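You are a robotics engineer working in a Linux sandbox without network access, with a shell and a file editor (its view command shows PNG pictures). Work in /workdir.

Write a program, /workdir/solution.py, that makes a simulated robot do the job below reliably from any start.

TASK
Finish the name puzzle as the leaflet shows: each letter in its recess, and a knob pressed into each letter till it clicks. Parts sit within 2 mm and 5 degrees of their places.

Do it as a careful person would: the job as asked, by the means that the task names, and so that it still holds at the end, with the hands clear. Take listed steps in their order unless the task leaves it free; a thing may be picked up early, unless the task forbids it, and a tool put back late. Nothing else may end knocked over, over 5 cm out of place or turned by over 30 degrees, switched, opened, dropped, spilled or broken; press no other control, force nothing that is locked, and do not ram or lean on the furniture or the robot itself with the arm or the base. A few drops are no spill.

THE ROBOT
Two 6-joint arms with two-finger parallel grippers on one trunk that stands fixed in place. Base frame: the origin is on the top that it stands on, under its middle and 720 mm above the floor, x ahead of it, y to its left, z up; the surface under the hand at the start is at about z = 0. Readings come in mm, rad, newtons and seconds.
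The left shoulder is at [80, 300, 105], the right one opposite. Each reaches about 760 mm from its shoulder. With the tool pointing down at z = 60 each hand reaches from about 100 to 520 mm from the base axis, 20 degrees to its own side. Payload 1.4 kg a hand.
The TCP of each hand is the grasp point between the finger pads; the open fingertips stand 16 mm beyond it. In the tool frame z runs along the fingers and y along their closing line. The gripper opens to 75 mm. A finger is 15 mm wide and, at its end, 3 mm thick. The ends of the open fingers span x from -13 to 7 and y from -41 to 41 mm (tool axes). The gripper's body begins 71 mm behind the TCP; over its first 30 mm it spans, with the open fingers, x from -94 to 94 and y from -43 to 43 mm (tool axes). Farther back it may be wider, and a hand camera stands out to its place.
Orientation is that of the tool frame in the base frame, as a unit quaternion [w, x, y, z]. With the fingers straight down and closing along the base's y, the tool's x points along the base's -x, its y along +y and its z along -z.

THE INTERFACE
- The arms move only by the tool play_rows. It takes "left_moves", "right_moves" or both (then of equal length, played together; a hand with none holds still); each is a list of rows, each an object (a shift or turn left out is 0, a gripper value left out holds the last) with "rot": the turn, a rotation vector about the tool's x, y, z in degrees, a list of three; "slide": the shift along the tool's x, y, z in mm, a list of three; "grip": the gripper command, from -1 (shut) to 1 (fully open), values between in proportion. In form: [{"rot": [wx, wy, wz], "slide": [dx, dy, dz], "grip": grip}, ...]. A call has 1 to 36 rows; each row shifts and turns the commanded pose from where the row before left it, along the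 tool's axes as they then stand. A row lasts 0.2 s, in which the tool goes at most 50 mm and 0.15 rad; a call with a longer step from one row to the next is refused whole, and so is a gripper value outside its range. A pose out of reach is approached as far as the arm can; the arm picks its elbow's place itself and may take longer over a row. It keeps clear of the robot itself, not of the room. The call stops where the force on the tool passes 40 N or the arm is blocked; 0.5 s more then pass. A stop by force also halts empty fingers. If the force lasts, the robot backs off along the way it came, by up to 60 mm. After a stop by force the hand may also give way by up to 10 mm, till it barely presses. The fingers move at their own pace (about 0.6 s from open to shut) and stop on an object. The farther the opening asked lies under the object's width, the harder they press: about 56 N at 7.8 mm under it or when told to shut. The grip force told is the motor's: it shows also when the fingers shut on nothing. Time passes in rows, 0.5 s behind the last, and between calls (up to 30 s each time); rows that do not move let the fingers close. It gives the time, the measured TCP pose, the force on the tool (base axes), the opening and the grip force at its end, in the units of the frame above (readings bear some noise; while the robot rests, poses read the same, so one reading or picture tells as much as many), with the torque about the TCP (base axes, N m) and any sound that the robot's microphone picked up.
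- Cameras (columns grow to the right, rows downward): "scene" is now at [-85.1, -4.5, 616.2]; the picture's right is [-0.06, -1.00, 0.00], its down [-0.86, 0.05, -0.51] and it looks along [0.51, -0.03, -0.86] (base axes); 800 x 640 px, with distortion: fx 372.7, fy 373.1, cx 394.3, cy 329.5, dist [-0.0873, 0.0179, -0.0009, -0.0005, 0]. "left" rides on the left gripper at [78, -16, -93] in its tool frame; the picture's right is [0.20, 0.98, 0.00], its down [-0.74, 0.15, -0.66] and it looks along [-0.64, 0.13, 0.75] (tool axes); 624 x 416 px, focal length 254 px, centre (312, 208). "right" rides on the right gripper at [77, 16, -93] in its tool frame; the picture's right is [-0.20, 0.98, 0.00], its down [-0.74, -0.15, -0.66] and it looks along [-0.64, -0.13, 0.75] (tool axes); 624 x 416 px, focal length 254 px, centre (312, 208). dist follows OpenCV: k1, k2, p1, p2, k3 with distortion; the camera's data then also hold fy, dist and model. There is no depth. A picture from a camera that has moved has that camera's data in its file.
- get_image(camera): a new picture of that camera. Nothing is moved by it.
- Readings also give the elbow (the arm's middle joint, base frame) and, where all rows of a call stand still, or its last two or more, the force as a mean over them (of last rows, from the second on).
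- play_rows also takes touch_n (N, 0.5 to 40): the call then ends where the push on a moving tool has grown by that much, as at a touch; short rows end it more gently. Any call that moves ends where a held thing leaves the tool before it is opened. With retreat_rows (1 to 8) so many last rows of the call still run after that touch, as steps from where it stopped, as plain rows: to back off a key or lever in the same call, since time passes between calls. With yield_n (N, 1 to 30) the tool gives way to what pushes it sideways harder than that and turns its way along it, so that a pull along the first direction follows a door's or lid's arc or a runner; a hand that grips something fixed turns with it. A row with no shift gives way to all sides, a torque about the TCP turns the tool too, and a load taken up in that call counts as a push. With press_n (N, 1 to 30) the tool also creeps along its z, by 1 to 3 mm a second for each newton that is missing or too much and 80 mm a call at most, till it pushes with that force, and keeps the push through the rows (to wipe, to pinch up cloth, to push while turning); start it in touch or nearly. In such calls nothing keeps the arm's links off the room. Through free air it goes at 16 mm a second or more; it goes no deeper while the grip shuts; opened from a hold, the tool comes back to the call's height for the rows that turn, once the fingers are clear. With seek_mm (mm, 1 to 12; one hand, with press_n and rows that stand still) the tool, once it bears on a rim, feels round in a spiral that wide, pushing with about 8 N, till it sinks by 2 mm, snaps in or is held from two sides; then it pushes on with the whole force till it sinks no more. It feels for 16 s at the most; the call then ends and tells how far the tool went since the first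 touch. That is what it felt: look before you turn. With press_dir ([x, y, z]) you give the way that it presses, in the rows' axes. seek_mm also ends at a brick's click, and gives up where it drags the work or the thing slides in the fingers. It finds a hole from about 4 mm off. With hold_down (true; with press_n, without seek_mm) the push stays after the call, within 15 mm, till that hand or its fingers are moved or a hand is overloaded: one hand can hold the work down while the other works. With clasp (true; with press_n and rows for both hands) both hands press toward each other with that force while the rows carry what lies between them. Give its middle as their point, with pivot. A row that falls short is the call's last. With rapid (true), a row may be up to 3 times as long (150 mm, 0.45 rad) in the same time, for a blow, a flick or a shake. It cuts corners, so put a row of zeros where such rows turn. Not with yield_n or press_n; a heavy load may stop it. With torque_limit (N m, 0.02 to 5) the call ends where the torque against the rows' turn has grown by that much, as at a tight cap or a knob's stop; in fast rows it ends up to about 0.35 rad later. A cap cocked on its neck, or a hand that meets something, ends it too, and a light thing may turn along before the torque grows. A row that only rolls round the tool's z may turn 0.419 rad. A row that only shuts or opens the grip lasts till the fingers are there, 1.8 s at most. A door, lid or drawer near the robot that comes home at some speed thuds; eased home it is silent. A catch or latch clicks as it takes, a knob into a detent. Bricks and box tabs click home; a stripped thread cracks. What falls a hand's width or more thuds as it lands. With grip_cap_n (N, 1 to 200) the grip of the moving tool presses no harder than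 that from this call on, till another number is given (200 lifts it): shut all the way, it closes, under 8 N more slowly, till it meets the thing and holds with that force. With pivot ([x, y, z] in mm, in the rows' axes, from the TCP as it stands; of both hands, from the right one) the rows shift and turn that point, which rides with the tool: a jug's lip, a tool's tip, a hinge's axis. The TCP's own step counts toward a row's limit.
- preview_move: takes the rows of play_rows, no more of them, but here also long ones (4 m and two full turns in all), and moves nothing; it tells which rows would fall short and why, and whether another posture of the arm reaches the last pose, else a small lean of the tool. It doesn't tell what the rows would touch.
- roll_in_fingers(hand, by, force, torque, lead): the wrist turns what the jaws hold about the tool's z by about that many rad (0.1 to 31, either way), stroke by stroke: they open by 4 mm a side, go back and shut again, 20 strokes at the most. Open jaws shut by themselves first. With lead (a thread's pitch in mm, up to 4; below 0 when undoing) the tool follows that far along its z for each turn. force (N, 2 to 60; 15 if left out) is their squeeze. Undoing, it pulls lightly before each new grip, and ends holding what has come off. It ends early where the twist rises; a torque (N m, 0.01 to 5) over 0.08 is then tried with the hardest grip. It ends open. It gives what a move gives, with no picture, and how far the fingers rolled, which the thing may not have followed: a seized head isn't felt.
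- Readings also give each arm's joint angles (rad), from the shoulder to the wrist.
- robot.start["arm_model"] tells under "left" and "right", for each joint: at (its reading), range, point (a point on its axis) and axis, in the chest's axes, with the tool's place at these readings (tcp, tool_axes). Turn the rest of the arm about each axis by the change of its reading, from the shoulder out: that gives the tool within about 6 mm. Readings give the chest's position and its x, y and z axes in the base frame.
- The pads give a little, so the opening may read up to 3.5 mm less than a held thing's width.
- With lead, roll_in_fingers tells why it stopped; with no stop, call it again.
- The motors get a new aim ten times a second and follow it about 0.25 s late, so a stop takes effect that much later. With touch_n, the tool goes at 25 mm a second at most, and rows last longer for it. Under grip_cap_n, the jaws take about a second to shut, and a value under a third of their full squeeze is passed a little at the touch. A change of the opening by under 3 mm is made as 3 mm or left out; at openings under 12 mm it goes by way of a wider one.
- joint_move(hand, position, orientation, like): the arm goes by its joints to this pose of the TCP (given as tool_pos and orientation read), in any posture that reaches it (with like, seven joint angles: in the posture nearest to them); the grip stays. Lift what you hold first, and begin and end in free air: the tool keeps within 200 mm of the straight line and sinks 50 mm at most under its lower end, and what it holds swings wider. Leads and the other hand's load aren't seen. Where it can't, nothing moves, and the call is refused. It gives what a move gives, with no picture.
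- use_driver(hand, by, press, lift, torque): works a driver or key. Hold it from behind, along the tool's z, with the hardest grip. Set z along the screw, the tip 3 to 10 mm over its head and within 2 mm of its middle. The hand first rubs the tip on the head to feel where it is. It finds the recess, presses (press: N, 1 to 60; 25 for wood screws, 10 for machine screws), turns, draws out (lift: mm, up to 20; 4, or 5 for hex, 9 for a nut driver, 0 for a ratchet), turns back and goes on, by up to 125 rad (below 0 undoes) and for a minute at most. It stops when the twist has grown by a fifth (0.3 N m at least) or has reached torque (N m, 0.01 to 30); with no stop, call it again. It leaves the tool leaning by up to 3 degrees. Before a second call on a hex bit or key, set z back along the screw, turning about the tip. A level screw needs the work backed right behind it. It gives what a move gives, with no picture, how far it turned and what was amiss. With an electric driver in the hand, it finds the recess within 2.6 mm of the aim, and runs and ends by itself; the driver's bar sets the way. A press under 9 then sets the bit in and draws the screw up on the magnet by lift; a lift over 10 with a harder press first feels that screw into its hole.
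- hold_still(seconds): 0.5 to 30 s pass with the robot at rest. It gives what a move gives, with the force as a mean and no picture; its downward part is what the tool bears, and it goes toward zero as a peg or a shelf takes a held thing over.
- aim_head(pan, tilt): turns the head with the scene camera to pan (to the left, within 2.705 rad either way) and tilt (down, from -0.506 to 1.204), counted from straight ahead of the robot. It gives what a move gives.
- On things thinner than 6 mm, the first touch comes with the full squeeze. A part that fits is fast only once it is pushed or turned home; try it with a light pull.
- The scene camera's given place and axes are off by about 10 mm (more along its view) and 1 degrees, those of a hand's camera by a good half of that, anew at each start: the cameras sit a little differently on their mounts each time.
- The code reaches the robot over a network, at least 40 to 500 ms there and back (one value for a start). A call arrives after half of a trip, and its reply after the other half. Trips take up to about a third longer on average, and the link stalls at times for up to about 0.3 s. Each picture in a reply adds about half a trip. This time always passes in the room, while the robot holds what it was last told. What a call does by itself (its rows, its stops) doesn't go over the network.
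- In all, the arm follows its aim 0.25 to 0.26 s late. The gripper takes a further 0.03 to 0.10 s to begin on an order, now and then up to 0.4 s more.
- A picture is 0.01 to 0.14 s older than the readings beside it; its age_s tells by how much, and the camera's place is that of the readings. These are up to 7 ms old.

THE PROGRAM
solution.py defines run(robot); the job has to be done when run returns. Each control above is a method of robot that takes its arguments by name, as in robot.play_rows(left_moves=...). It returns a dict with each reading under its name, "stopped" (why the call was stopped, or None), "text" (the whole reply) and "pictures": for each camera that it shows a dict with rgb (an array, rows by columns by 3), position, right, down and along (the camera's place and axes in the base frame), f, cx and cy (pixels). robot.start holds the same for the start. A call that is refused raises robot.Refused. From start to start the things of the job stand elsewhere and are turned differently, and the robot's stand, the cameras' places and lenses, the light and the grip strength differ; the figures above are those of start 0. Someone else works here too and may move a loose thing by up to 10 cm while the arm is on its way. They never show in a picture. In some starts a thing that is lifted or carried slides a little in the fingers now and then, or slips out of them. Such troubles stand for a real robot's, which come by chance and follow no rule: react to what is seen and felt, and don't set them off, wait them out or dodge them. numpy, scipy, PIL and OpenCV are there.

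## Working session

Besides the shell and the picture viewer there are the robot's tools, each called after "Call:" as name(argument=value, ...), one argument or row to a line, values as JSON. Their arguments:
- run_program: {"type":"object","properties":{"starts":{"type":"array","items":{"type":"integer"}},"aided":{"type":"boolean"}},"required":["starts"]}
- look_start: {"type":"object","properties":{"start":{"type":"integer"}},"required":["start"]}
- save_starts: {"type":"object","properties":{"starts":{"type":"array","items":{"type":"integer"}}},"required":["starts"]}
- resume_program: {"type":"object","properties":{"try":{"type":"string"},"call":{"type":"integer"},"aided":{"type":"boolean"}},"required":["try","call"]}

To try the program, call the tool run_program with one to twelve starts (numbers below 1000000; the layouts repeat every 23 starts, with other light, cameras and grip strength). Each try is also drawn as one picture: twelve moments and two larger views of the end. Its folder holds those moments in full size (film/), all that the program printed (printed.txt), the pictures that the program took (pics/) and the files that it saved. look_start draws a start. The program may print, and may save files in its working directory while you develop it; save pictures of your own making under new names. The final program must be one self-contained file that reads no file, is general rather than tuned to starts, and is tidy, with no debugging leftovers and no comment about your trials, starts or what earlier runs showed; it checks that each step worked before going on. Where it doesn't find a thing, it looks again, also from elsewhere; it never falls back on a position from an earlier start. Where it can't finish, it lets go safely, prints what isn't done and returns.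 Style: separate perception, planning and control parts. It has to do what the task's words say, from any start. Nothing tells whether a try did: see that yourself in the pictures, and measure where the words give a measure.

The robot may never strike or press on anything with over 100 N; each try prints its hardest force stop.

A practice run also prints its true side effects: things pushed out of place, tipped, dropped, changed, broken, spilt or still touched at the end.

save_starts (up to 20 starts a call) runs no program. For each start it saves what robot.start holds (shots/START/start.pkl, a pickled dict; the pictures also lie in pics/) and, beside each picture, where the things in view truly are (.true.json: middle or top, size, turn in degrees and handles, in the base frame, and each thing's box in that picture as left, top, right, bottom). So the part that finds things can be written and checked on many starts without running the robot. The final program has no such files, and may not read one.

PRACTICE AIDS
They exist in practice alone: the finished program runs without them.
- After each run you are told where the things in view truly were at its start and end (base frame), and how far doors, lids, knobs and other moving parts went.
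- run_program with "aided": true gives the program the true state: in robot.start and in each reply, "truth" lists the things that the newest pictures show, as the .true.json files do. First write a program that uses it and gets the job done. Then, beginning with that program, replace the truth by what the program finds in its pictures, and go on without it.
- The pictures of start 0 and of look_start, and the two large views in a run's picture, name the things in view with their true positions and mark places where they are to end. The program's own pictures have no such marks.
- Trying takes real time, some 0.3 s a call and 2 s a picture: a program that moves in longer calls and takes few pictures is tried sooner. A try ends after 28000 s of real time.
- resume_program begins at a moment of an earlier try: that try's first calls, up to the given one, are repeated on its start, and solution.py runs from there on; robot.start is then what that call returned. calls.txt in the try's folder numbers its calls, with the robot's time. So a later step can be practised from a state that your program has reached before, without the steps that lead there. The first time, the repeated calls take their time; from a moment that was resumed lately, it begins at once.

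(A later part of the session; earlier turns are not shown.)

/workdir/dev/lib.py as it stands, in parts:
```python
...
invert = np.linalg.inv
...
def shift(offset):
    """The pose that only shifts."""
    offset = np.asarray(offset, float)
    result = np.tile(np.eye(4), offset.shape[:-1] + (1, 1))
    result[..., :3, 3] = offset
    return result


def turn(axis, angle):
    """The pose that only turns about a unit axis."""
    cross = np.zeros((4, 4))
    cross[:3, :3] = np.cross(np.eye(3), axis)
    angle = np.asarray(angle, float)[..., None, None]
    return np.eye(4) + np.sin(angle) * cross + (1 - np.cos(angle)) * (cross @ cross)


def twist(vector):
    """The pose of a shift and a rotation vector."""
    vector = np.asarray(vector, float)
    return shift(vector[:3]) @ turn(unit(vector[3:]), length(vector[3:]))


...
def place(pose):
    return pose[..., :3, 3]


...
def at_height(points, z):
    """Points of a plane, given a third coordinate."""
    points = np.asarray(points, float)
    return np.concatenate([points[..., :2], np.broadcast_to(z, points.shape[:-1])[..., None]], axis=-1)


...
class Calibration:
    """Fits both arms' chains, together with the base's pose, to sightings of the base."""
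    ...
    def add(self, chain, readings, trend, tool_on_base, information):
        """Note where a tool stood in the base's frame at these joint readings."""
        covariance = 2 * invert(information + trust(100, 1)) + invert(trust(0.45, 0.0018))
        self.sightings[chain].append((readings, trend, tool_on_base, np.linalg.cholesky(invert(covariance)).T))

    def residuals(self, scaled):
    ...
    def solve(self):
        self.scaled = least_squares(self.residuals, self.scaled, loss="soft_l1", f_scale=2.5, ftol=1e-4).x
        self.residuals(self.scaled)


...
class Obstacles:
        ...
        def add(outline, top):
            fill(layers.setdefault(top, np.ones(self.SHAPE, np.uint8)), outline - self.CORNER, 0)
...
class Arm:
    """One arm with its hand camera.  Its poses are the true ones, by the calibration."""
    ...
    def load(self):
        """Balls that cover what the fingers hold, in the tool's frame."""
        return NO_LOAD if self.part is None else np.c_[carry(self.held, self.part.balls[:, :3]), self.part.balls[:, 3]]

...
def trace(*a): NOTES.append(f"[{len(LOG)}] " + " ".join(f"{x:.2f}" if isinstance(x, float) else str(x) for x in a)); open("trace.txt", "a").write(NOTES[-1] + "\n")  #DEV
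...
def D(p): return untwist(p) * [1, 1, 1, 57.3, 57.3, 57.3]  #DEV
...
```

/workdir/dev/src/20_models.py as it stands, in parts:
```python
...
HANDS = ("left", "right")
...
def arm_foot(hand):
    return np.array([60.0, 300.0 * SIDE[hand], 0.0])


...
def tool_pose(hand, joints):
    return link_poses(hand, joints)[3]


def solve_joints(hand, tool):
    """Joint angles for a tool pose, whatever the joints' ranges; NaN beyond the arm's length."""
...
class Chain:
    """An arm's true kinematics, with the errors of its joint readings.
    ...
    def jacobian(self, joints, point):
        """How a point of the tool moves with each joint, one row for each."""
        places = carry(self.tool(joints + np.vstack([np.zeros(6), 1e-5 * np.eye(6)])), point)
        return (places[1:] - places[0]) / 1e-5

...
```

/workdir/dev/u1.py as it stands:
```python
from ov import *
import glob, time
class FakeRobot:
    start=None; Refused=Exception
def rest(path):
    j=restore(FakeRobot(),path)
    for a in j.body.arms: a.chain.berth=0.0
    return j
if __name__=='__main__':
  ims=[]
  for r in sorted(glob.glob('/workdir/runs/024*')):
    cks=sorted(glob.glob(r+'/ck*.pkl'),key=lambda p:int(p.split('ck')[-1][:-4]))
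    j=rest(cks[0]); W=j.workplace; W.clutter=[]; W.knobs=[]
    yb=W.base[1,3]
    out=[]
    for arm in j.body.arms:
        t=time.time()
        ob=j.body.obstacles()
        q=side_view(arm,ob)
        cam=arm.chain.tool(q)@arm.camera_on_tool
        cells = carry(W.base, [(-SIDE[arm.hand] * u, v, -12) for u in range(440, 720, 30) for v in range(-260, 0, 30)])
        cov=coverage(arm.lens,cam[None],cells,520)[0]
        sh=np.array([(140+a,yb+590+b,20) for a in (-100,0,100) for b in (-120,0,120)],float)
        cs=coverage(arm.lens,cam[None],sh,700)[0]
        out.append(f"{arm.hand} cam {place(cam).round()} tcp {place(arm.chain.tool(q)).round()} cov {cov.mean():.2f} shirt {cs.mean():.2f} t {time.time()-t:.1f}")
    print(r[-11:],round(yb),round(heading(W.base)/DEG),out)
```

```bash
cd /workdir/dev && cat > v6.py <<'EOF'
from u1 import *
import sys
data=pickle.load(open('cal.pkl','rb'))
class ChainB(Chain):
    def set_terms(self, terms):
        self.offset, self.gain, self.play, self.give = terms[:4]
        self.drift = at_height(place(tool_pose(self.hand, self.MIDDLE + self.offset) - tool_pose(self.hand, self.MIDDLE)),0)
        self.foot = shift(arm_foot(self.hand)) @ twist(terms[4]) @ shift(-arm_foot(self.hand))
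        self.tool_offset = twist(terms[5])
    def error(self, readings, trend):
        r=solve_joints(self.hand, shift(-self.drift)@tool_pose(self.hand,readings))
        return r-readings+Chain.error(self,r,trend)
class ChainC(ChainB):
    def error(self, readings, trend):
        r=solve_joints(self.hand, shift(-self.drift)@tool_pose(self.hand,readings+Chain.error(self,readings,trend)))
        return r-readings
for name,rec in data.items():
  line=name[-7:]
  for C in (Chain,ChainB):
    yb=[-50,50,150,250][int(np.argmin(np.abs(np.array([-50,50,150,250])-rec['base'][1,3])))]
    true=shift([295,yb,18])@turn(Z,-np.pi/2)
    chains=[C(h) for h in HANDS]
    c=Calibration(chains,true)
    for ch in chains:
        for s in rec['arms'][ch.hand]['S']: c.add(ch,*s)
    c.solve()
    r=c.residuals(c.scaled)
    line+=f" | {np.std(r[75:117]):.2f} {np.std(r[117:]):.2f} prior {np.sum(r[:75]**2):5.1f} {D(invert(true)@c.base)[[0,1,5]]}"
  print(line, [round(ch.offset[3]*1e3) for ch in chains])
EOF
python v6.py
```

```text
start24 | 0.56 0.41 prior   9.3 [-0.73  0.3  -0.11] | 0.57 0.41 prior   9.7 [-0.61  0.15 -0.1 ] [27, -18]
start26 | 0.35 0.38 prior   6.9 [ 0.71 -0.75 -0.2 ] | 0.35 0.40 prior   7.1 [ 0.74 -0.79 -0.23] [3, -70]
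start29 | 0.30 0.45 prior   8.9 [-0.03  0.17 -0.22] | 0.30 0.46 prior   9.0 [-0.05  0.07 -0.22] [14, 27]
start30 | 0.55 0.73 prior  10.9 [ 0.54 -0.09  0.16] | 0.55 0.73 prior  10.8 [ 0.56 -0.1   0.15] [2, 12]
start32 | 0.51 0.40 prior  15.3 [ 0.87 -0.94  0.09] | 0.50 0.40 prior  14.5 [ 0.93 -0.61  0.06] [-16, -10]
start34 | 0.82 0.60 prior  21.8 [-0.77  2.09 -0.33] | 0.71 0.60 prior  22.5 [-0.07  1.01 -0.12] [89, 26]
start38 | 0.55 0.45 prior  18.5 [-1.43 -0.8  -0.03] | 0.56 0.52 prior  19.7 [-1.23 -1.03 -0.03] [-40, 27]
start42 | 0.38 0.46 prior   7.1 [-0.09 -0.27  0.1 ] | 0.39 0.47 prior   7.5 [-0.06 -0.38  0.1 ] [19, 22]
start47 | 0.36 0.39 prior   8.8 [-0.81  0.33 -0.11] | 0.35 0.39 prior   8.9 [-0.72  0.13 -0.09] [25, -19]
start48 | 0.87 0.49 prior  20.1 [ 0.77 -2.78  0.3 ] | 0.95 0.49 prior  25.7 [ 0.17 -4.54  0.7 ] [-137, -6]
start50 | 0.48 0.50 prior  10.5 [ 1.38  0.72 -0.03] | 0.44 0.49 prior  10.7 [ 1.36  0.37 -0.01] [37, 25]
start51 | 0.39 0.43 prior  12.4 [-0.08  0.36  0.18] | 0.42 0.39 prior  11.9 [-0.28 -0.68  0.15] [66, 92]
start52 | 0.59 0.46 prior   9.4 [-0.64  0.36  0.17] | 0.59 0.47 prior   9.4 [-0.61  0.25  0.15] [16, 26]
start53 | 0.36 0.24 prior   8.8 [ 0.79 -0.2   0.05] | 0.36 0.25 prior   8.8 [ 0.8  -0.25  0.04] [2, 10]
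start54 | 0.59 0.51 prior  12.2 [-0.17 -0.36  0.21] | 0.59 0.50 prior  12.4 [-0.19 -0.59  0.22] [28, 27]
start56 | 0.43 0.37 prior   9.5 [-0.24 -1.04 -0.05] | 0.40 0.37 prior   9.9 [-0.22 -1.24 -0.01] [-38, -16]
```

```bash
cd /workdir/dev && cat u6.py u7.py e13.py; python u7.py | tail -40
```

```text
from ov import *
import re
P=pickle.load(open('/workdir/runs/027_start0/probe.pkl','rb'))
print(P[0][3][:400]); print(Counter(re.sub(r'[\d.]+','#',re.search(r'\(row[^;]*',p[3]).group(0)) if '(row' in p[3] else p[3][:50] for p in P).most_common(8))
def dists(h,q,op):
    upper,fore,wrist,tool=link_poses(h,q); o='left' if h=='right' else 'right'
    B=np.vstack([body_balls(h),finger_balls(op)])
    pts=np.concatenate([carry(tool,B[:,:3]),carry(wrist,WRIST_BALLS[:,:3]),carry(fore,FOREARM_BALLS[:,:3])],axis=-2); r=np.r_[B[:,3],WRIST_BALLS[:,3],FOREARM_BALLS[:,3]]
    n=len(B)
    foot=length(np.maximum(np.abs(pts-arm_foot(o))-FOOT_BOX,0))-r
    up=link_poses(o,parking_joints(o))[0]; limb=carry(invert(up),pts)
    li=np.minimum(length(limb-np.clip(limb[...,2:],0,UPPER_ARM)*Z)-30,length(limb+4*Z)-50)-r
    tr=length(pts[...,:2])-48-r
    return np.stack([foot[...,:n].min(-1),li[...,:n].min(-1),li[...,n:].min(-1),tr[...,:n].min(-1),tr[...,n:].min(-1),Chain(h).own_room(q,op)+3],-1)
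if __name__=='__main__':
  rows=[];free=[]
  for h,op,path,txt in P:
    m=re.search(r'\(row (\d+): ([^;]*)',txt); d=dists(h,path,op)
    if m and 'body' in m.group(2):
        k=int(m.group(1))-1; rows.append((k,place(tool_pose(h,path[k])),d[k],d[max(k-1,0)].min(),h))
    elif not m: free.append(d[6:].min(0))
  print(len(rows),len(free)); 
  for r in sorted(rows,key=lambda r:-r[2].min())[:45]: print(r[4][0],r[0],r[1].round(),r[2].round())
  print(np.percentile([r[2].min() for r in rows],[0,10,50,90,100]), np.percentile(np.array(free),[0,2,10],axis=0))
from u6 import *
rows=[];oth=[];free=[]
for h,op,path,txt in P:
    m=re.search(r'\(row (\d+): ([^;]*)',txt); d=dists(h,path,op)
    k=int(m.group(1))-1 if m else None
    if m and 'body' in m.group(2): rows.append((k,place(tool_pose(h,path[k])),d[k],h))
    elif m: oth.append((k,place(tool_pose(h,path[k])),d[k],h))
    else: free.append(d[6:].min(0))
print('not explained by feet/own')
for r in rows:
    if min(r[2][0],r[2][5])>5: print(r[3][0],r[0],r[1].round(),r[2].round())
print('other arm')
for r in oth: print(r[3][0],r[0],r[1].round(),r[2].round())

def run(robot):
    body=Body(robot); out=[]; rng=np.random.default_rng(1)
    for arm in body.arms:
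        arm.travel([arm.joints, parking_joints(arm.hand)])
    for arm,op,n in ((body.arms[0],26,220),(body.arms[1],26,220),(body.arms[1],70,100)):
        arm.grip(op); h=arm.hand; k=0; s=SIDE[h]
        mid=np.array([-s*0.9,0.1,1.7,1.0,0,0]); arm.travel([arm.joints,mid])
        while k<n:
            y=-s*rng.uniform(-180,330); z=rng.uniform(12,130)
            att=turn(Z,rng.uniform(-np.pi,np.pi))@FINGERS_DOWN@turn(Y,rng.uniform(-45,35)*DEG)@turn(X,rng.uniform(-30,30)*DEG)
            xs=np.arange(220,70,-5.0)
            tools=shift(np.c_[xs,0*xs+y,0*xs+z])@att
            q=solve_joints(h,tools); ok=joint_room(q)>0.03; m=ok.argmin() if not ok.all() else len(ok)
            if m<20: continue
            path=np.vstack([np.linspace(arm.command,q[0],7)[:-1],q[:m]])
            poses=tool_pose(h,path)
            rows=[{"slide": s_[:3].tolist(), "rot": (s_[3:]/DEG).tolist()} for s_ in untwist(invert(poses[:-1])@poses[1:])]
            try: r=robot.preview_move(**{h+'_moves':rows}); txt=r['text']
            except robot.Refused as e: txt='REFUSED '+str(e)
            out.append((h,op,path[1:],txt)); k+=1
        arm.travel([arm.joints, parking_joints(arm.hand)])
    pickle.dump(out,open('probe.pkl','wb'))
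r 30 [ 95. -48. 102.] [190. 220. 179. -50. -61.  80.]
r 23 [130.  72.  72.] [ 62. 130.  78. -18. -53. 214.]
r 27 [110.  59. 127.] [113. 163. 143. -70. -81. 191.]
r 27 [110. -27.  38.] [121. 198. 136. -19. -22.  93.]
r 22 [135.  59.  97.] [104. 181. 180. -50.  25. 185.]
r 31 [ 90. -75.  65.] [154. 197. 133. -17.   1.  68.]
r 28 [105.  17.  12.] [ 55. 143.  81.  -2.  -8. 146.]
r 30 [ 95. -43.  54.] [175. 237. 233. -20. -67.  53.]
r 34 [75.  7. 15.] [119. 194. 205.  -5.  39. 103.]
r 29 [100. -60.  54.] [185. 252. 195. -40. -73.  91.]
r 27 [110. -34.  36.] [175. 248. 252. -24. -33.  14.]
r 31 [ 90. -63.  23.] [160. 235. 202. -19.  -7.  75.]
other arm
l 19 [ 150. -275.   61.] [ 19.  -0.  -2. 110.  -5. 252.]
l 18 [ 155. -227.   89.] [ 44.  11.   6. 136.   1. 216.]
l 16 [ 165. -221.   90.] [ 49.  27.  -1. 138.  -1. 208.]
l 31 [  90. -195.  128.] [ 51.  19.  26.  16.  -6. 239.]
l 20 [ 145. -268.   42.] [ 20.   4.  31. 127.  17. 244.]
l 5 [ 220. -201.   95.] [ 29.  40.  -4. 120. -12. 223.]
l 6 [ 215. -181.  104.] [ 38.  53.   6. 104.  -9. 228.]
l 15 [ 170. -213.  116.] [ 71.  30.  16. 113.   7. 235.]
l 13 [ 180. -237.  127.] [ 65.  43.  20.  97.   1. 241.]
r 20 [145. 240.  61.] [ 29.  -1.  82. 134.  36. 245.]
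r 15 [170. 165.  47.] [ 30.  65.   3.  67.  -9. 217.]
r 25 [120. 254.  56.] [  2.   4.  14.  79.   1. 251.]
r 18 [155. 221. 119.] [ 65.  45.  25.  68.  14. 241.]
r 8 [205. 205.  77.] [ 30.  27.  -8. 145.  -1. 204.]
r 16 [165. 218. 111.] [ 69.  54.  18.  77.   8. 232.]
r 17 [160. 208. 128.] [ 78.  55.  15.  89.   7. 213.]
r 13 [180. 161.  25.] [ 16.  39.   2.  71.  -7. 184.]
r 23 [130. 279.  62.] [ 12.   1.  -1. 107.   3. 238.]
r 16 [165. 230.  99.] [ 54.  41.   9. 127.   2. 228.]
r 10 [195. 249. 116.] [ 70.  24.   9. 115.   4. 244.]
r 9 [200. 243.  62.] [  4.  13.  10. 110. -15. 249.]
r 25 [120. 136.  94.] [ 30.  77.  13.  50.  -5. 198.]
r 11 [190. 139. 109.] [ 73.  66.   8.  80.  -7. 193.]
r 24 [125. 206. 118.] [ 39.   7.  26.  39. -10. 247.]
r 14 [175. 192. 122.] [ 70.  27.  16. 113.   5. 216.]
r 28 [105. 175.  22.] [  7.  10.   4.  90. -12. 223.]
r 10 [195. 172.  73.] [ 30.  42.  -3.  97.  -5. 193.]
```

```bash
cd /workdir/runs && for r in 026_*; do grep -B14 "SETBACK something" $r/trace.txt | cut -c1-110 | sed "s/^/${r: -2} /" | head -48; done | head -170
```

```text
50 [103]       lower 0.00 [ -1.81  -0.67 -18.73] [ 0.22 -0.04  1.23]
50 [103]       lower 0.00 [ -1.66   1.15 -14.29] [ 0.32 -0.09  0.69]
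50 [103]       lower -0.17 [ -1.43   1.42 -13.86] [ 0.24 -0.06  0.25]
50 [103]       lower 1.40 [ -1.66  -0.65 -15.17] [-0.3   0.05  0.09]
50 [103]       lower 0.00 [  0.66   0.55 -11.53] [0.03 0.08 0.  ]
50 [103]       lower 0.59 [  1.17   0.15 -11.31] [ 0.09  0.07 -0.14]
50 [103]       lower 0.00 [  0.56   0.45 -10.44] [ 0.04  0.09 -0.1 ]
50 [103]       lower 1.40 [  0.82   0.01 -10.56] [-0.04  0.11 -0.03]
50 [103]       lower 2.10 [  1.05   0.19 -10.03] [ 0.01 -0.    0.02]
50 [103]       lower 3.98 [  1.39   0.07 -10.43] [0.03 0.01 0.05]
50 [103]       lower 5.77 [  1.61  -0.08 -10.55] [-0.02 -0.01 -0.02]
50 [103]       lower 8.24 [  0.5   -0.18 -11.12] [-0.13 -0.03 -0.08]
50 [103]       lower 10.85 [  0.24  -1.15 -10.73] [-0.3   0.02  0.06]
50 [103]    touch 5.45 5.00
50 [103] SETBACK something is in the way of the fingers
51 [75]       lower 0.00 [ -0.02   0.74 -14.57] [ 0.14 -0.05  0.09]
51 [75]       lower 0.00 [  0.47   0.18 -13.2 ] [ 0.01 -0.13  0.01]
51 [75]       lower 0.47 [  0.62   0.74 -12.87] [ 0.05 -0.12  0.08]
51 [75]       lower 0.00 [ -0.21   0.25 -12.03] [ 0.01 -0.14  0.22]
51 [75]       lower 0.92 [ -0.28   0.29 -12.16] [-0.05 -0.18  0.06]
51 [75]       lower 1.48 [ -0.49   0.34 -11.92] [ 0.12 -0.12  0.21]
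51 [75]       lower 0.00 [ -0.03  -0.2  -10.34] [ 0.17 -0.11  0.06]
51 [75]       lower 0.75 [-0.54  0.88 -9.76] [ 0.29 -0.06  0.05]
51 [75]       lower 2.19 [-0.42  0.93 -9.58] [ 0.31 -0.05 -0.11]
51 [75]       lower 3.74 [-0.5   0.21 -9.42] [0.3  0.07 0.07]
51 [75]       lower 5.45 [-0.42  0.33 -9.27] [ 0.36 -0.03  0.04]
51 [75]       lower 7.92 [-0.4   0.53 -9.02] [ 0.28 -0.07 -0.02]
51 [75]       lower 10.50 [-0.27  0.43 -8.59] [ 0.23  0.04 -0.03]
51 [75]    touch 5.01 5.00
51 [75] SETBACK something is in the way of the fingers
52 [56]       lower -5.00 [-0.2  -0.93 -6.23] [-0.54 -0.46  0.02]
52 [56]       lower -4.66 [-0.66 -0.69 -6.47] [-0.48 -0.25 -0.05]
52 [56]       lower -0.44 [ -1.03   1.47 -10.6 ] [0.06 0.62 0.02]
52 [56]       lower 0.06 [  0.31   1.77 -10.8 ] [ 0.01  0.54 -0.05]
52 [56]       lower 0.59 [  0.03   2.13 -10.89] [ 0.07  0.63 -0.04]
52 [56]       lower 0.68 [  0.53   1.89 -10.98] [ 0.15  0.44 -0.14]
52 [56]       lower 1.12 [  0.39   1.88 -11.18] [ 0.18  0.49 -0.24]
52 [56]       lower 1.40 [  0.6    0.58 -10.99] [ 0.19  0.12 -0.13]
52 [56]       lower 2.93 [  0.53   0.06 -10.52] [0.02 0.11 0.13]
52 [56]       lower 4.93 [ -0.1    0.7  -10.52] [0.21 0.35 0.02]
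52 [56]       lower 6.25 [ 1.07 -0.16 -9.84] [ 0.1   0.2  -0.02]
52 [56]       lower 7.56 [ 0.09 -0.29 -9.79] [0.22 0.18 0.05]
52 [56]       lower 9.51 [ 0.51 -0.27 -9.74] [0.05 0.15 0.05]
52 [56]    left 7.00
52 [56] SETBACK something lies in the way of the E
54 [257]    knob 0.86 [187.31 -49.88  11.65] [ 0.01  0.99 -0.12] 0
54 [257]    move left True 5.31 7.00 91.00 [-7.97  0.  ] [ 2.31  0.   10.12]
54 [258]       again 0.81 86 0.93
54 [258]    hover [ 0.13  0.48 -0.48 -0.44 -1.49 -0.  ]
54 [258]       lower -5.00 [  0.97  -3.64 -29.49] [-0.27  1.35 -0.64]
54 [258]       lower 0.00 [  1.88  -4.88 -22.52] [-0.4   0.19 -0.76]
54 [258]       lower -0.42 [  0.65   0.13 -22.11] [-0.37  0.65 -0.93]
54 [258]       lower 0.00 [  0.72   0.25 -19.13] [-0.51  0.24 -0.49]
54 [258]       lower 2.68 [ -0.54   1.08 -18.81] [-0.16  0.4  -0.14]
54 [258]       lower 5.36 [  0.34   2.15 -18.58] [-0.09  0.61 -0.17]
54 [258]       lower 6.66 [  0.34   1.97 -18.3 ] [-0.09  0.61  0.06]
54 [258]       lower 8.54 [  0.81   2.   -18.28] [ 0.19  0.46 -0.26]
54 [258]       lower 10.14 [ -0.85   1.64 -18.33] [0.2  0.42 0.07]
54 [258]    touch 14.06 5.00
54 [258] SETBACK something is in the way of the fingers
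56 [65]       seat 0.92 126 [ 1.06 -1.38 -0.1  -0.07 -0.14 -0.14]
56 [65]    aim [-1.77  1.28  5.9 ] depth 2.39
56 [65]       lower -5.00 [  1.78  -1.28 -10.15] [-0.02  0.25 -0.12]
56 [65]       lower -2.61 [  0.72   1.77 -12.54] [ 0.4  -0.2  -0.07]
56 [65]       lower -1.21 [  0.52   2.   -12.76] [ 0.52 -0.25 -0.2 ]
56 [65]       lower -0.50 [ -0.33   1.54 -12.42] [ 0.5  -0.25 -0.08]
56 [65]       lower 1.04 [  0.61   2.06 -12.31] [ 0.54 -0.26 -0.23]
56 [65]       lower 1.41 [  0.75   0.13 -11.95] [ 0.17 -0.12 -0.18]
56 [65]       lower 3.62 [  0.23   0.04 -12.16] [ 0.22 -0.14 -0.12]
56 [65]       lower 4.54 [  0.11  -0.67 -11.08] [ 0.08  0.17 -0.16]
56 [65]       lower 6.91 [  0.6   -0.2  -11.45] [ 0.13  0.03 -0.17]
56 [65]       lower 8.65 [ -0.29   0.11 -11.19] [ 0.26 -0.02 -0.02]
56 [65]       lower 10.53 [  0.34   2.15 -11.07] [ 0.56 -0.13 -0.19]
56 [65]    left 7.41
56 [65] SETBACK something lies in the way of the L
```

```bash
cd /workdir/dev && cat > v7.py <<'EOF'
from u1 import *
import re
rows=[]; seqs=[]
for r in sorted(glob.glob('/workdir/runs/026*')):
    L=pickle.load(open(r+'/log.pkl','rb')); N=open(r+'/trace.txt').read().split('\n')
    N=[n for n in N if n.startswith('[')]
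    P=L['plays']; seq=[]; droop={}
    for i in range(1,len(P)):
        p=P[i]; note=N[p['note']-1] if p['note']-1<len(N) else ''
        a=P[i-1]
        if ' lower ' in note and a['hand']==p['hand'] and a['note']<p['note']:
            h=p['hand']; ch=Chain(h); J=ch.jacobian(p['q'],np.array([0,0,16.]))[:,2]
            m=np.array(re.findall(r'-?\d+\.\d*',note.split('lower')[1])[:4],float)
            e=-J@(p['cmd']-p['q']); fr=np.abs(J)@Arm.FRICTION_LAG
            seq.append((m[0],-m[3],a['tool'][2,3]-p['tool'][2,3],e,fr,p['f'][2],np.abs(J[1]),np.abs(J[2]),*(p['cmd']-p['q'])[1:4]*1e3))
        elif seq: seqs.append((r[-2:],note,np.array(seq))); seq=[]
pickle.dump(seqs,open('lowers.pkl','wb'))
print(len(seqs))
A=np.vstack([s for _,_,s in seqs]); free=A[(A[:,2]>1.5)&(A[:,1]>12)]
print(len(free),np.percentile(free[:,3]-free[:,4],[1,10,50,90,99]),np.percentile(free[:,5],[1,10,50,90,99]))
for lo,hi in ((0,250),(250,330),(330,400),(400,470),(470,700)):
    f=free[(free[:,6]>lo)&(free[:,6]<=hi)]
    print(lo,hi,len(f),'e',np.percentile(f[:,3],[5,50,95,100]),'e-fr',np.percentile(f[:,3]-f[:,4],[5,50,95,100]),'F',np.percentile(f[:,5],[5,50,95,100]))
for s,note,q in seqs:
    if len(q)>3 and q[-2:,0].max()>8.0 and q[-1,1]>9.5: print(s,note[:60]); print(q[-8:])
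EOF
python v7.py | head -120
```

```text
604
1052 [-12.36  -6.11  -2.43   0.43   2.29] [-1.   -0.19  0.9   1.7   2.3 ]
0 250 206 e [-0.09  2.62  5.28  6.72] e-fr [-6.15 -2.34  0.38  1.29] F [-0.2   0.9   1.98  2.6 ]
250 330 677 e [0.   4.12 7.22 8.95] e-fr [-7.   -2.45  1.08  2.62] F [-0.5  0.9  1.8  2.9]
330 400 121 e [-2.75  5.46  9.23 10.89] e-fr [-10.1   -1.43   2.55   4.11] F [-0.6  0.9  1.7  2.6]
400 470 41 e [-4.9   3.45  7.76 10.66] e-fr [-12.93  -5.35  -0.04   1.19] F [-0.9  0.6  1.5  1.9]
470 700 7 e [-6.38 -1.68 11.02 12.22] e-fr [-17.56 -12.86   1.22   2.08] F [-1.16  0.2   1.25  1.4 ]
50 [103] SETBACK something is in the way of the fingers
[[  0.59  11.31   0.88  -6.32  11.19  -0.1  543.57 357.79  -7.86  -9.59   5.75]
 [  0.    10.44  -0.11  -4.96  11.21   1.1  543.98 358.24  -4.93 -10.25   5.72]
 [  1.4   10.56   0.5   -4.39  11.2   -1.   543.84 358.06  -2.68 -11.41   4.76]
 [  2.1   10.03  -0.4   -2.75  11.2    0.9  543.95 358.09   0.11  -9.72   0.99]
 [  3.98  10.43  -0.12  -1.22  11.2   -0.2  544.12 358.27   3.43  -9.62  -0.36]
 [  5.77  10.55  -0.57   1.15  11.21  -0.3  544.39 358.56   7.2   -7.37  -3.7 ]
 [  8.24  11.12   0.41   3.76  11.24   1.7  545.37 359.3   10.3   -4.47  -4.  ]
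 [ 10.85  10.73   0.23  -6.26  11.2   -0.3  544.18 358.39  -7.86  -8.79   6.94]]
51 [90]    laid 6.85 [165.15 -18.36  33.45]
[[ -5.    15.95   4.38   2.84   7.62   0.4  311.8  326.68  -0.52  13.26 -15.61]
 [  0.    11.59   0.74   5.06   7.64   6.4  312.62 327.41   3.    18.88 -23.1 ]
 [  2.29  10.89   0.21   7.81   7.64   6.9  312.56 326.84   5.02  29.56 -38.36]
 [  5.07  10.66  -0.    10.89   7.64   7.3  312.7  327.1    9.02  39.04 -52.12]
 [  8.08  10.67   0.32  13.94   7.7    9.7  313.76 329.14  16.61  41.45 -53.14]
 [ 10.84  10.43  -0.39   2.4    7.71   0.3  314.05 330.01   3.59   0.93   9.42]]
52 [56] SETBACK something lies in the way of the E
[[  0.68  10.98  -0.2   -6.02   6.12   0.5  303.15 204.35  -9.84 -10.33  19.4 ]
 [  1.12  11.18   0.19  -5.76   6.11  -0.5  302.03 202.91  -9.13 -10.81  18.19]
 [  1.4   10.99   0.47  -4.27   6.1   -0.4  301.78 202.29  -6.89  -7.63  12.52]
 [  2.93  10.52  -0.    -2.37   6.11   0.8  302.62 203.59  -1.56  -6.3   11.65]
 [  4.93  10.52   0.68  -1.29   6.09   0.7  301.15 202.27   3.07  -8.32   8.46]
 [  6.25   9.84   0.05  -0.04   6.1    0.8  301.71 202.54   7.32  -8.99   7.7 ]
 [  7.56   9.79   0.05   1.84   6.09   0.3  301.57 202.05  11.09  -6.21   1.64]
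 [  9.51   9.74  -1.52  -7.23   6.09  -0.8  302.17 203.11  -6.03 -23.6   17.76]]
53 [95]    laid 11.36 [184.34  -2.07  23.54]
[[ -5.    15.93   0.1    7.21   7.31   4.2  314.92 309.63  11.74  16.82 -22.68]
 [ -2.08  15.85   0.21  10.09   7.32   6.4  315.04 309.98  14.01  26.06 -31.97]
 [  0.72  15.65   0.4   12.8    7.32  10.4  315.28 310.23  15.99  34.56 -39.22]
 [  3.33  15.26   0.25  15.76   7.36  11.2  315.36 312.1   25.06  34.28 -36.73]
 [  6.14  15.07   0.22  18.74   7.39  11.   315.59 313.48  35.08  32.26 -31.03]
 [  8.97  14.9    0.2   21.66   7.39  12.5  315.84 313.42  41.32  35.12 -30.38]
 [ 11.76  14.69  -0.72   3.86   7.37   2.   316.43 311.84  13.68  -3.31   7.16]]
54 [258] SETBACK something is in the way of the fingers
[[  0.    22.52   0.43   3.82   6.58  -1.2  369.27 247.17  24.61 -21.36   1.55]
 [ -0.42  22.11   2.96   3.81   6.58   0.5  369.53 244.92  21.79 -17.31  -2.32]
 [  0.    19.13   0.32   6.54   6.59   0.1  370.81 246.08  25.11 -11.28  -6.08]
 [  2.68  18.81   0.24   9.28   6.61   1.9  371.56 247.03  28.8   -5.67  -8.44]
 [  5.36  18.58   0.28  10.63   6.6    2.4  371.37 246.91  30.45  -2.65  -8.26]
 [  6.66  18.3    0.02  12.47   6.6    2.6  371.16 246.65  32.38   1.95 -10.86]
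 [  8.54  18.28  -0.05  14.1    6.61   4.2  371.32 246.42  32.36   8.53 -13.95]
 [ 10.14  18.33  -0.73   3.85   6.61  -0.9  371.77 246.62  19.55 -13.91   3.64]]
56 [65] SETBACK something lies in the way of the L
[[ -0.5   12.42   0.11  -3.46   7.77   0.2  403.22 263.43   1.09 -17.01  16.45]
 [  1.04  12.31   0.31  -3.09   7.72  -0.2  401.49 261.62   2.17 -17.22  13.44]
 [  1.41  11.95  -0.2   -1.     7.73   0.3  401.67 261.89   6.32 -15.54  10.21]
 [  3.62  12.16   0.94   0.06   7.7   -0.1  401.24 260.96   8.   -12.83   4.08]
 [  4.54  11.08  -0.31   2.4    7.71  -0.2  401.45 261.36  12.68 -10.94  -0.24]
 [  6.91  11.45   0.28   4.12   7.73   0.6  402.25 262.02  15.93  -9.14  -1.4 ]
 [  8.65  11.19   0.17   5.91   7.77   2.1  403.56 263.24  18.83  -6.74   0.7 ]
 [ 10.53  11.07  -0.64  -7.53   7.76  -0.3  403.15 263.5   -7.04 -19.12  14.34]]
```

```bash
cd /workdir/dev && cat > v8.py <<'EOF'
from u1 import *
seqs=pickle.load(open('lowers.pkl','rb'))
from collections import defaultdict
K=defaultdict(list)
for s,note,q in seqs:
    kind=note.split()[1] if len(note.split())>1 else ''
    touched=q[-1,0]>9
    K[kind,touched].append((s,note,q))
for k,v in sorted(K.items()):
    Fm=np.array([q[:len(q)-k[1],5].max() for _,_,q in v if len(q)>k[1]])
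    print(k,len(v),np.percentile(Fm,[0,10,25,50,75,90,100]))
print()
for k,v in sorted(K.items()):
    if k[1]:
        print(k)
        for s,note,q in v[:14]: print(' ',s,' '.join(f"{h:.1f}/{f:.1f}" for h,f in zip(q[-9:-1,1]-q[-9:-1,2],q[-9:-1,5])),note[:30])
    else:
        print(k)
        for s,note,q in [x for x in v if x[2][:,5].max()>4.5][:14]: print(' ',s,' '.join(f"{h:.1f}/{f:.1f}" for h,f in zip(q[-10:,1]-q[-10:,2],q[-10:,5])),note[:30])
EOF
python v8.py
```

```text
('REFUSED', np.False_) 1 [0.8 0.8 0.8 0.8 0.8 0.8 0.8]
('SETBACK', np.False_) 3 [2.8  2.86 2.95 3.1  5.3  6.62 7.5 ]
('SETBACK', np.True_) 5 [0.8  1.16 1.7  2.1  4.2  7.14 9.1 ]
('expected', np.False_) 1 [1.4 1.4 1.4 1.4 1.4 1.4 1.4]
('expected', np.True_) 110 [ 3.6   6.69  7.65  9.   10.1  12.7  17.2 ]
('grip', np.False_) 62 [1.   1.1  1.32 1.6  1.98 2.39 2.7 ]
('guide', np.False_) 144 [-0.3  1.1  1.5  1.8  2.1  2.3  5.9]
('in', np.False_) 71 [0.7 1.4 1.9 2.3 3.  4.9 8.2]
('in', np.True_) 1 [4.4 4.4 4.4 4.4 4.4 4.4 4.4]
('laid', np.False_) 6 [1.5  1.6  1.7  2.3  3.57 4.75 5.7 ]
('laid', np.True_) 94 [ 4.1   5.66  6.72  7.7   8.8  10.2  12.5 ]
('left', np.False_) 29 [0.9  1.26 2.   3.   4.2  4.84 7.5 ]
('left', np.True_) 70 [ 1.5   3.27  4.3   6.95  9.07 10.43 14.1 ]
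('lower', np.True_) 2 [4.1  4.14 4.2  4.3  4.4  4.46 4.5 ]
('touch', np.True_) 5 [ 5.   5.6  6.5  8.3 11.8 13.3 14.3]

('REFUSED', np.False_)
('SETBACK', np.False_)
  50 2.7/0.9 2.6/0.0 2.7/0.9 2.5/2.5 2.5/1.7 2.5/2.9 2.4/4.9 2.4/5.8 2.3/7.5 2.2/7.1 [54] SETBACK the L does not go
('SETBACK', np.True_)
  50 11.3/0.4 10.4/-0.1 10.5/1.1 10.1/-1.0 10.4/0.9 10.5/-0.2 11.1/-0.3 10.7/1.7 [103] SETBACK something is in 
  51 11.9/-0.3 10.3/0.9 9.8/1.3 9.6/2.8 9.4/3.8 9.2/4.7 9.0/7.5 8.6/9.1 [75] SETBACK something is in t
  52 11.0/-0.6 11.2/0.5 11.0/-0.5 10.5/-0.4 10.5/0.8 9.8/0.7 9.8/0.8 9.7/0.3 [56] SETBACK something lies in
  54 22.7/-1.3 22.1/-1.2 19.1/0.5 18.8/0.1 18.6/1.9 18.3/2.4 18.3/2.6 18.3/4.2 [258] SETBACK something is in 
  56 12.4/-1.3 12.3/0.2 12.0/-0.2 12.2/0.3 11.2/-0.1 11.4/-0.2 11.2/0.6 11.0/2.1 [65] SETBACK something lies in
('expected', np.False_)
('expected', np.True_)
  47 5.5/-0.1 5.5/1.2 5.5/2.5 5.2/3.3 5.3/1.9 5.3/1.5 5.4/4.7 5.4/5.8 [50]    expected [ 7.66  0.   
  47 12.1/1.7 9.3/0.6 8.1/1.2 7.0/0.3 5.7/4.9 5.4/6.2 5.4/8.4 5.3/8.5 [53]    expected [0.51 0.   9.
  47 10.7/0.1 9.8/0.9 8.7/1.6 7.0/1.0 5.6/5.4 5.5/7.9 5.3/10.3 4.9/12.9 [66]    expected [-3.15  0.   
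  47 11.1/2.6 9.3/-0.3 7.9/1.1 6.4/0.9 5.3/5.5 5.2/6.7 5.0/9.2 4.8/10.4 [73]    expected [-0.29  0.   
  47 11.4/1.6 9.5/0.9 8.5/1.3 6.4/1.2 5.0/4.5 4.9/7.3 4.7/10.9 4.3/15.6 [81]    expected [5.09 0.   9.
  47 10.7/0.8 10.2/0.9 9.1/1.9 6.6/0.3 5.6/5.8 5.7/4.1 5.6/8.3 5.7/8.5 [84]    expected [-2.2   0.   
  47 4.7/4.1 5.0/5.2 4.9/6.2 5.0/4.5 4.8/4.2 5.0/5.4 5.0/3.8 4.9/3.9 [91]    expected [ 0.38  0.   
  47 10.4/-0.2 9.7/1.2 8.8/1.2 7.1/1.0 5.6/4.5 5.4/5.0 5.4/7.4 5.5/8.8 [94]    expected [1.16 0.   9.
  48 10.8/0.5 9.9/-0.1 8.8/0.6 8.0/1.3 6.5/0.7 5.3/2.0 5.1/4.3 5.0/9.2 [52]    expected [ 3.91  0.   
  48 10.5/1.2 10.2/0.3 9.2/0.7 5.5/0.0 5.4/2.8 4.9/5.4 4.8/6.6 4.7/9.1 [55]    expected [-1.1  0.   9
  48 10.1/0.6 9.2/0.6 7.3/1.2 5.2/4.7 5.1/6.4 4.8/7.0 4.9/6.9 4.8/10.2 [60]    expected [ 0.8   0.   
  48 11.2/1.6 8.8/1.4 7.3/0.1 5.5/2.3 5.5/3.5 5.3/6.9 5.1/7.5 5.0/8.4 [63]    expected [-0.74  0.   
  48 7.0/0.7 6.7/0.2 6.5/0.4 4.6/1.1 2.8/4.7 2.8/4.3 2.5/5.3 2.5/7.9 [66]    expected [-1.7   0.   
  48 9.7/1.3 8.0/0.9 6.5/0.7 4.2/1.3 2.9/3.4 2.7/7.1 2.9/7.1 2.9/7.2 [79]    expected [-1.76  0.   
('grip', np.False_)
('guide', np.False_)
  54 2.3/4.1 1.9/4.4 1.7/5.9 1.7/4.4 1.6/5.5 1.0/5.4 0.5/4.6 0.3/5.4 0.3/5.5 -0.0/5.8 [109]       guide [-3.1 -1.4 -
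('in', np.False_)
  47 4.0/1.4 4.1/1.7 4.2/1.4 3.9/6.0 3.9/3.1 3.5/1.2 3.5/0.9 3.2/2.8 0.9/1.5 -0.8/1.8 [18]    in -5.05 0 0
  47 2.9/4.0 2.8/3.1 2.5/4.1 2.5/4.3 2.0/4.8 1.5/4.7 0.9/4.4 0.8/5.7 0.8/7.2 0.7/7.7 [24]    in -3.55 0 0
  47 3.0/1.7 2.9/0.4 2.4/2.1 1.3/4.0 1.3/5.5 1.1/5.9 1.1/5.0 1.0/4.4 0.9/6.9 0.8/8.2 [47]    in -3.48 0 0
  47 7.2/0.4 7.1/1.1 6.2/1.3 4.2/-0.1 4.3/2.0 4.2/2.4 4.2/3.8 3.9/4.9 1.1/0.9 -2.5/3.7 [89]    in -7.29 0 0
  50 2.1/4.3 1.7/4.4 1.7/3.9 1.6/4.3 1.5/6.3 1.4/7.3 1.3/6.4 1.1/7.3 1.0/6.5 1.0/7.8 [59]    in -3.24 0 0
  54 4.4/1.3 4.3/0.9 4.3/0.5 4.3/1.9 4.2/2.5 4.3/1.9 4.1/4.3 3.8/4.1 3.7/6.7 0.5/5.9 [26]    in -3.73 0 0
  56 4.4/0.8 3.2/0.6 2.7/0.2 1.9/2.3 1.8/3.8 1.8/3.0 1.4/3.8 1.3/5.0 1.2/4.3 0.4/6.2 [30]    in -3.86 0 0
  56 3.5/4.9 3.5/4.1 3.8/3.9 3.8/3.3 3.8/4.2 3.9/2.6 4.0/2.5 3.8/2.4 3.4/3.9 -2.6/4.7 [147]    in -7.51 0 0
('in', np.True_)
  50 2.4/0.1 1.1/0.1 0.9/1.6 1.1/2.2 1.2/3.0 1.1/2.2 0.9/3.7 1.0/4.4 [18]    in -3.20 0 0
('laid', np.False_)
  53 5.8/1.4 4.4/0.6 4.3/0.8 3.7/0.5 3.8/2.8 3.7/3.4 3.3/4.4 2.5/5.2 2.0/5.7 -0.2/4.1 [49]    laid -4.24 [170.19  25
('laid', np.True_)
  47 5.0/0.6 5.0/2.7 5.1/2.2 5.1/2.5 5.2/1.2 5.1/4.0 5.0/4.5 4.7/5.6 [42]    laid 1.54 [172.78  12.
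  47 4.2/3.6 4.1/3.9 4.0/3.6 4.0/4.4 4.0/4.2 3.9/4.9 3.8/6.5 3.5/10.5 [82]    laid 0.49 [195.44 -15.
  47 5.8/3.8 6.0/3.5 5.6/4.5 5.5/4.7 5.5/4.7 5.4/6.1 5.3/6.1 5.3/10.2 [92]    laid 1.90 [196.89  -7.
  48 2.8/0.4 1.9/-0.3 1.5/2.0 1.4/2.5 1.3/2.9 1.3/4.1 1.2/7.1 1.0/9.2 [20]    laid -2.70 [232.89 -87
  48 6.0/1.3 5.7/0.9 5.8/1.8 5.9/3.4 5.7/1.7 5.6/3.8 5.4/5.5 5.2/5.2 [35]    laid 1.89 [196.98  -9.
  48 3.4/0.8 3.5/2.4 3.3/2.3 3.3/2.7 3.2/2.9 3.0/3.7 2.8/4.8 3.1/5.2 [44]    laid -0.49 [196.5   66
  48 2.6/0.8 2.0/4.1 1.9/3.7 1.8/6.7 1.8/5.9 1.7/6.1 1.6/9.4 1.9/7.6 [53]    laid -2.17 [204.07   9
  48 4.6/3.1 4.6/1.6 4.5/3.2 4.4/3.2 4.3/2.9 4.2/5.0 4.1/6.5 3.7/6.7 [56]    laid 0.22 [202.08   6.
  48 3.8/4.3 3.8/3.2 3.7/2.9 3.6/2.7 3.6/3.5 3.5/3.4 3.5/5.8 2.8/6.0 [61]    laid -0.80 [201.75   6
  48 3.9/3.4 3.9/2.3 3.8/3.1 3.8/4.6 3.7/4.7 3.6/5.3 3.4/6.3 2.7/8.6 [64]    laid -0.86 [214.09 -61
  48 4.2/1.7 4.5/2.3 4.2/2.4 4.2/2.7 4.1/3.8 4.2/4.8 3.9/5.7 3.5/7.3 [95]    laid -0.49 [203.85   9
  48 3.6/3.3 3.6/4.0 3.6/4.0 3.6/3.7 3.5/4.4 3.5/5.2 2.7/6.5 2.6/8.7 [98]    laid -0.77 [200.05 -33
  48 4.5/1.0 4.5/1.5 4.4/1.6 4.5/3.5 4.3/4.5 4.2/4.6 4.1/4.8 3.7/7.2 [101]    laid -0.11 [202.02   
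  50 4.0/2.7 3.9/2.5 3.9/2.8 3.9/3.8 3.8/5.4 3.7/4.1 3.5/5.4 3.4/7.6 [42]    laid 0.09 [165.62  96.
('left', np.False_)
  47 2.9/2.5 3.0/2.9 3.1/3.9 2.9/3.2 2.8/2.2 2.7/2.6 2.8/3.9 2.7/3.1 2.7/4.2 2.7/6.8 [30]    left -1.54
  50 3.3/3.6 3.2/2.1 3.1/2.5 3.0/4.5 3.0/2.9 3.0/3.2 3.2/3.0 3.1/4.2 3.1/4.1 3.1/4.8 [48]    left -1.15
  50 2.9/1.7 2.9/0.0 2.6/3.6 2.6/1.6 2.4/1.9 2.5/3.8 2.6/2.4 2.5/3.7 2.6/4.4 2.5/4.7 [50]    left -1.75
  53 2.8/1.4 2.2/0.9 2.0/1.2 1.4/3.8 1.5/2.8 1.4/3.6 1.4/4.7 1.4/5.9 1.4/7.5 0.4/6.3 [53]    left -3.85
  56 5.5/0.6 5.5/0.8 4.2/1.7 4.2/1.5 3.9/0.7 3.8/1.8 3.6/3.0 3.6/2.6 2.5/1.9 -0.6/4.6 [20]    left -4.89
('left', np.True_)
  47 3.6/0.6 3.6/0.9 3.8/2.8 3.8/2.2 3.5/3.9 3.6/4.2 3.4/2.3 3.2/4.8 [17]    left -0.52
  47 3.2/0.8 2.8/0.7 2.8/-0.3 2.9/0.4 2.6/0.4 2.6/1.9 2.6/1.5 2.2/3.3 [23]    left -1.52
  47 9.0/0.9 8.7/0.3 8.1/4.9 8.1/3.5 8.0/4.0 7.5/5.7 7.5/2.9 7.2/4.7 [31]    left 3.79
  47 3.8/0.7 4.0/1.5 4.0/1.4 4.0/1.9 4.1/2.7 4.0/5.6 3.8/7.3 3.7/9.2 [37]    left -0.57
  47 4.5/4.8 4.0/4.6 4.0/5.5 3.9/7.0 3.7/6.9 3.5/9.0 2.9/8.0 2.5/10.4 [46]    left -1.43
  47 3.4/0.0 3.4/0.3 3.2/-0.6 3.2/-1.1 3.5/0.9 3.3/-0.1 3.5/0.6 3.2/1.4 [78]    left -1.10
  48 4.3/2.6 4.3/2.7 4.3/3.7 4.3/3.4 4.3/5.4 4.4/6.4 4.3/8.5 4.2/9.4 [15]    left -0.00
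  48 3.1/2.8 1.8/2.3 2.2/1.9 2.0/2.6 2.3/2.6 2.0/4.1 2.0/7.3 2.0/7.2 [24]    left -2.47
  48 3.9/2.3 4.0/2.9 3.8/3.7 3.6/4.5 3.8/4.9 3.8/6.3 3.5/6.9 3.4/7.7 [30]    left -0.47
  48 4.1/1.3 4.1/3.4 4.3/1.2 3.9/4.6 4.1/4.4 4.1/5.1 4.0/7.3 3.8/9.0 [39]    left -0.19
  48 1.9/1.0 2.1/2.2 2.3/2.4 2.0/4.1 2.1/3.6 2.2/5.3 2.2/5.6 2.3/6.4 [48]    left -1.91
  50 2.0/0.5 1.8/2.0 2.0/1.1 1.7/0.9 2.0/1.9 2.1/2.4 1.8/1.9 1.8/3.0 [17]    left -2.38
  50 2.5/2.1 2.3/0.3 2.0/1.0 2.2/2.3 2.2/3.2 2.1/2.6 2.2/5.1 2.2/3.8 [23]    left -2.18
  50 3.8/0.4 3.7/1.2 3.6/1.7 3.7/4.1 3.6/2.5 3.5/4.3 3.7/3.5 3.3/3.2 [29]    left -0.32
('lower', np.True_)
  54 1.7/1.7 1.5/2.3 1.6/3.0 1.6/2.2 1.5/3.1 1.4/2.8 1.4/4.1 1.2/2.9 [105]       lower 9.46 [-1.21 
  54 16.3/0.3 11.0/-0.6 9.2/0.5 7.2/1.4 6.3/3.2 6.1/4.5 5.8/4.4 [107]       lower 9.53 [-2.2  
('touch', np.True_)
  48 10.7/-0.6 10.3/1.9 9.3/1.1 7.1/1.8 7.1/2.4 6.9/7.7 6.8/10.8 6.7/14.3 [52]    touch 2.15 5.00
  48 3.8/5.5 3.6/6.5 3.7/6.5 3.5/2.6 3.6/2.8 3.5/2.4 3.5/3.1 3.6/3.5 [90]    touch -1.46 5.00
  52 8.5/-0.1 9.4/0.5 9.4/-0.4 7.5/0.7 6.7/1.9 6.8/4.9 6.8/6.9 6.7/8.3 [139]    touch 1.75 5.00
  53 16.2/0.7 9.2/-0.3 8.7/1.3 5.4/3.6 5.3/3.9 5.2/3.0 4.9/2.8 4.8/5.0 [79]    touch 3.85 5.00
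  54 10.7/1.3 10.3/0.2 9.8/1.3 6.9/1.4 6.7/6.0 6.9/9.3 6.8/11.0 6.4/11.8 [62]    touch 2.25 5.00
```

```bash
cd /workdir/dev && cat c11.py; grep -h " recess " ../runs/02[456]_*/trace.txt | awk '{print $NF}' | sort -n | awk '{a[NR]=$1} END{print NR; for(i=1;i<=NR;i+=int(NR/30)) printf "%s ", a[i]; print ""}'; grep -h " recess " ../runs/02[456]_*/trace.txt | awk '$NF>2.2' | cut -c1-130 | sort -k1,1 | head -70
```

```text
from ov import *
lib.trace=lambda *a:print(*[f'{x:.2f}' if isinstance(x,float) else x for x in a]) if 'recess' in a[0] else None
G=load('021')
for i,name,k in [(17,'H',0),(23,'A',1),(29,'H',2),(29,'A',2),(34,'Z',2),(40,'E',3),(65,'E',4),(66,'E',4),(71,'E',4),(71,'Z',4),(72,'E',4),(73,'A',4),(73,'Z',4),(65,'L',4),(66,'L',4),(71,'L',4),(72,'L',4),(73,'L',4)]+[(116,n,4) for n in 'HAZE']:
    l=G['views'][i]; v=mkview(l); W=Workplace(G['base'])
    for n in NAME[:k]: W.letters[n].seated=True; W.letters[n].pose=seat_pose(W.base,n); W.letters[n].has_knob=i>100
    v.hide_knobs(W); print(i,end=' '); seat_misfit(v,name,W)
235
0.00 0.00 0.00 0.00 0.00 0.00 0.00 0.71 0.92 0.98 1.08 1.17 1.24 1.29 1.37 1.40 1.44 1.49 1.51 1.59 1.63 1.67 1.75 1.81 1.90 1.96 2.02 2.14 2.18 2.28 2.36 2.50 2.78 3.49 
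[100]    recess E 0.94 60 [ 1.87 -1.12 -2.16  1.2  -0.39  0.34] -1.43 misfit 2.50
[101]    recess E 0.99 89 [-0.13 -1.8   1.27 -2.24  0.23  0.57] 2.44 misfit 2.40
[102]    recess L 0.98 57 [ 0.28 -0.96 -1.22 -0.16  0.83 -0.22] -0.86 misfit 2.29
[104]    recess H 1.00 73 [ 1.32 -0.25 -0.62 -0.09  0.83  0.04] -0.25 misfit 2.23
[105]    recess A 1.00 51 [-1.44  0.58 -0.45 -2.21  0.95 -0.53] 1.04 misfit 2.67
[105]    recess E 0.89 34 [-0.4   0.09 -0.96  1.13  1.14 -0.04] 0.00 misfit 2.29
[106]    recess A 0.74 58 [-2.09 -0.44 -0.99 -0.11  0.95 -0.26] -0.51 misfit 3.49
[106]    recess L 1.00 17 [-1.34 -0.3  -0.55 -0.16 -0.22  0.32] -0.40 misfit 2.48
[110]    recess H 0.99 91 [-2.14  0.79 -2.03  0.59  0.29  0.44] -1.63 misfit 3.92
[110]    recess L 1.00 36 [-0.78 -1.11 -0.63  0.49  0.29 -0.19] -0.29 misfit 2.50
[113]    recess H 1.00 83 [-0.9  -0.66 -1.54 -0.04  0.35  0.19] -1.38 misfit 2.30
[113]    recess Z 0.22 19 [-0.27 -0.51 -1.31 -0.31 -0.1  -1.4 ] -1.12 misfit 2.53
[114]    recess E 0.98 43 [-0.55 -0.02 -1.74  2.09 -0.37 -0.04] -0.59 misfit 2.36
[114]    recess L 0.96 72 [ 0.57 -1.04 -2.52  1.25 -0.6   0.74] -1.96 misfit 2.45
[119]    recess H 0.99 101 [ 0.66  5.3  -0.04  0.33 -0.42  0.01] 0.29 misfit 7.49
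[121]    recess E 0.98 87 [ 1.34  1.05 -2.48 -0.68  0.04  0.08] -2.12 misfit 2.28
[122]    recess H 1.00 88 [ 1.22  1.63 -1.5  -0.12  0.12 -0.16] -1.39 misfit 2.98
[124]    recess H 1.00 74 [-0.12 -1.6   0.2  -1.67  1.59 -0.52] 1.65 misfit 2.58
[128]    recess Z 0.24 19 [ 0.59 -1.94  1.48 -2.53 -2.62  0.41] 3.69 misfit 4.74
[149]    recess E 0.90 72 [ 1.83 -0.09 -0.85 -0.07  0.33  0.4 ] -0.70 misfit 2.35
[151]    recess L 0.97 61 [-1.67 -0.52 -2.53  0.28  2.36 -0.14] -1.58 misfit 2.32
[161]    recess L 1.00 38 [-1.27 -0.07 -0.51  0.26 -0.83  0.18] -0.29 misfit 2.32
[162]    recess L 0.96 68 [-1.33 -1.27 -0.36 -0.92  1.5   0.06] 0.60 misfit 2.25
[220]    recess H 0.98 101 [-0.37  1.09 -0.53 -1.85  0.66 -0.71] 0.63 misfit 2.76
[32]    recess A 0.80 83 [-1.78 -0.61 -1.46 -1.79 -2.82  0.72] 0.67 misfit 3.33
[32]    recess H 0.98 130 [-1.51 -0.14 -3.92  0.69  1.21 -0.23] -3.10 misfit 3.08
[33]    recess A 0.93 69 [-1.1  -0.7  -1.03 -0.75  0.5  -0.41] -0.44 misfit 2.26
[36]    recess Z 1.00 95 [-0.97 -0.12 -1.74 -0.47  1.09  0.26] -1.10 misfit 2.78
[48]    recess Z 0.99 105 [-0.75 -0.2  -1.45 -0.68  1.45  0.69] -0.58 misfit 2.56
[54]    recess E 0.86 96 [-1.24 -0.01 -2.35  0.25 -1.55  0.11] -1.66 misfit 2.39
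[59]    recess L 0.86 84 [-0.48 -0.02  0.87  0.24 -3.84  0.13] 2.12 misfit 3.18
[62]    recess E 0.95 132 [ 0.61 -0.14 -2.29 -1.02  0.9   0.75] -1.46 misfit 2.54
[67]    recess L 0.88 80 [-0.92 -0.14  0.66  0.11 -3.16  0.45] 1.72 misfit 3.23
[68]    recess L 0.99 74 [-1.04  0.88 -2.59  1.06  1.4  -0.08] -1.59 misfit 2.82
[75]    recess L 0.95 97 [ 0.26 -0.74 -1.89 -1.82  1.33 -0.15] -0.55 misfit 2.36
[78]    recess L 0.99 92 [-1.43 -0.2  -1.08 -0.47 -0.36  0.44] -0.72 misfit 2.24
```

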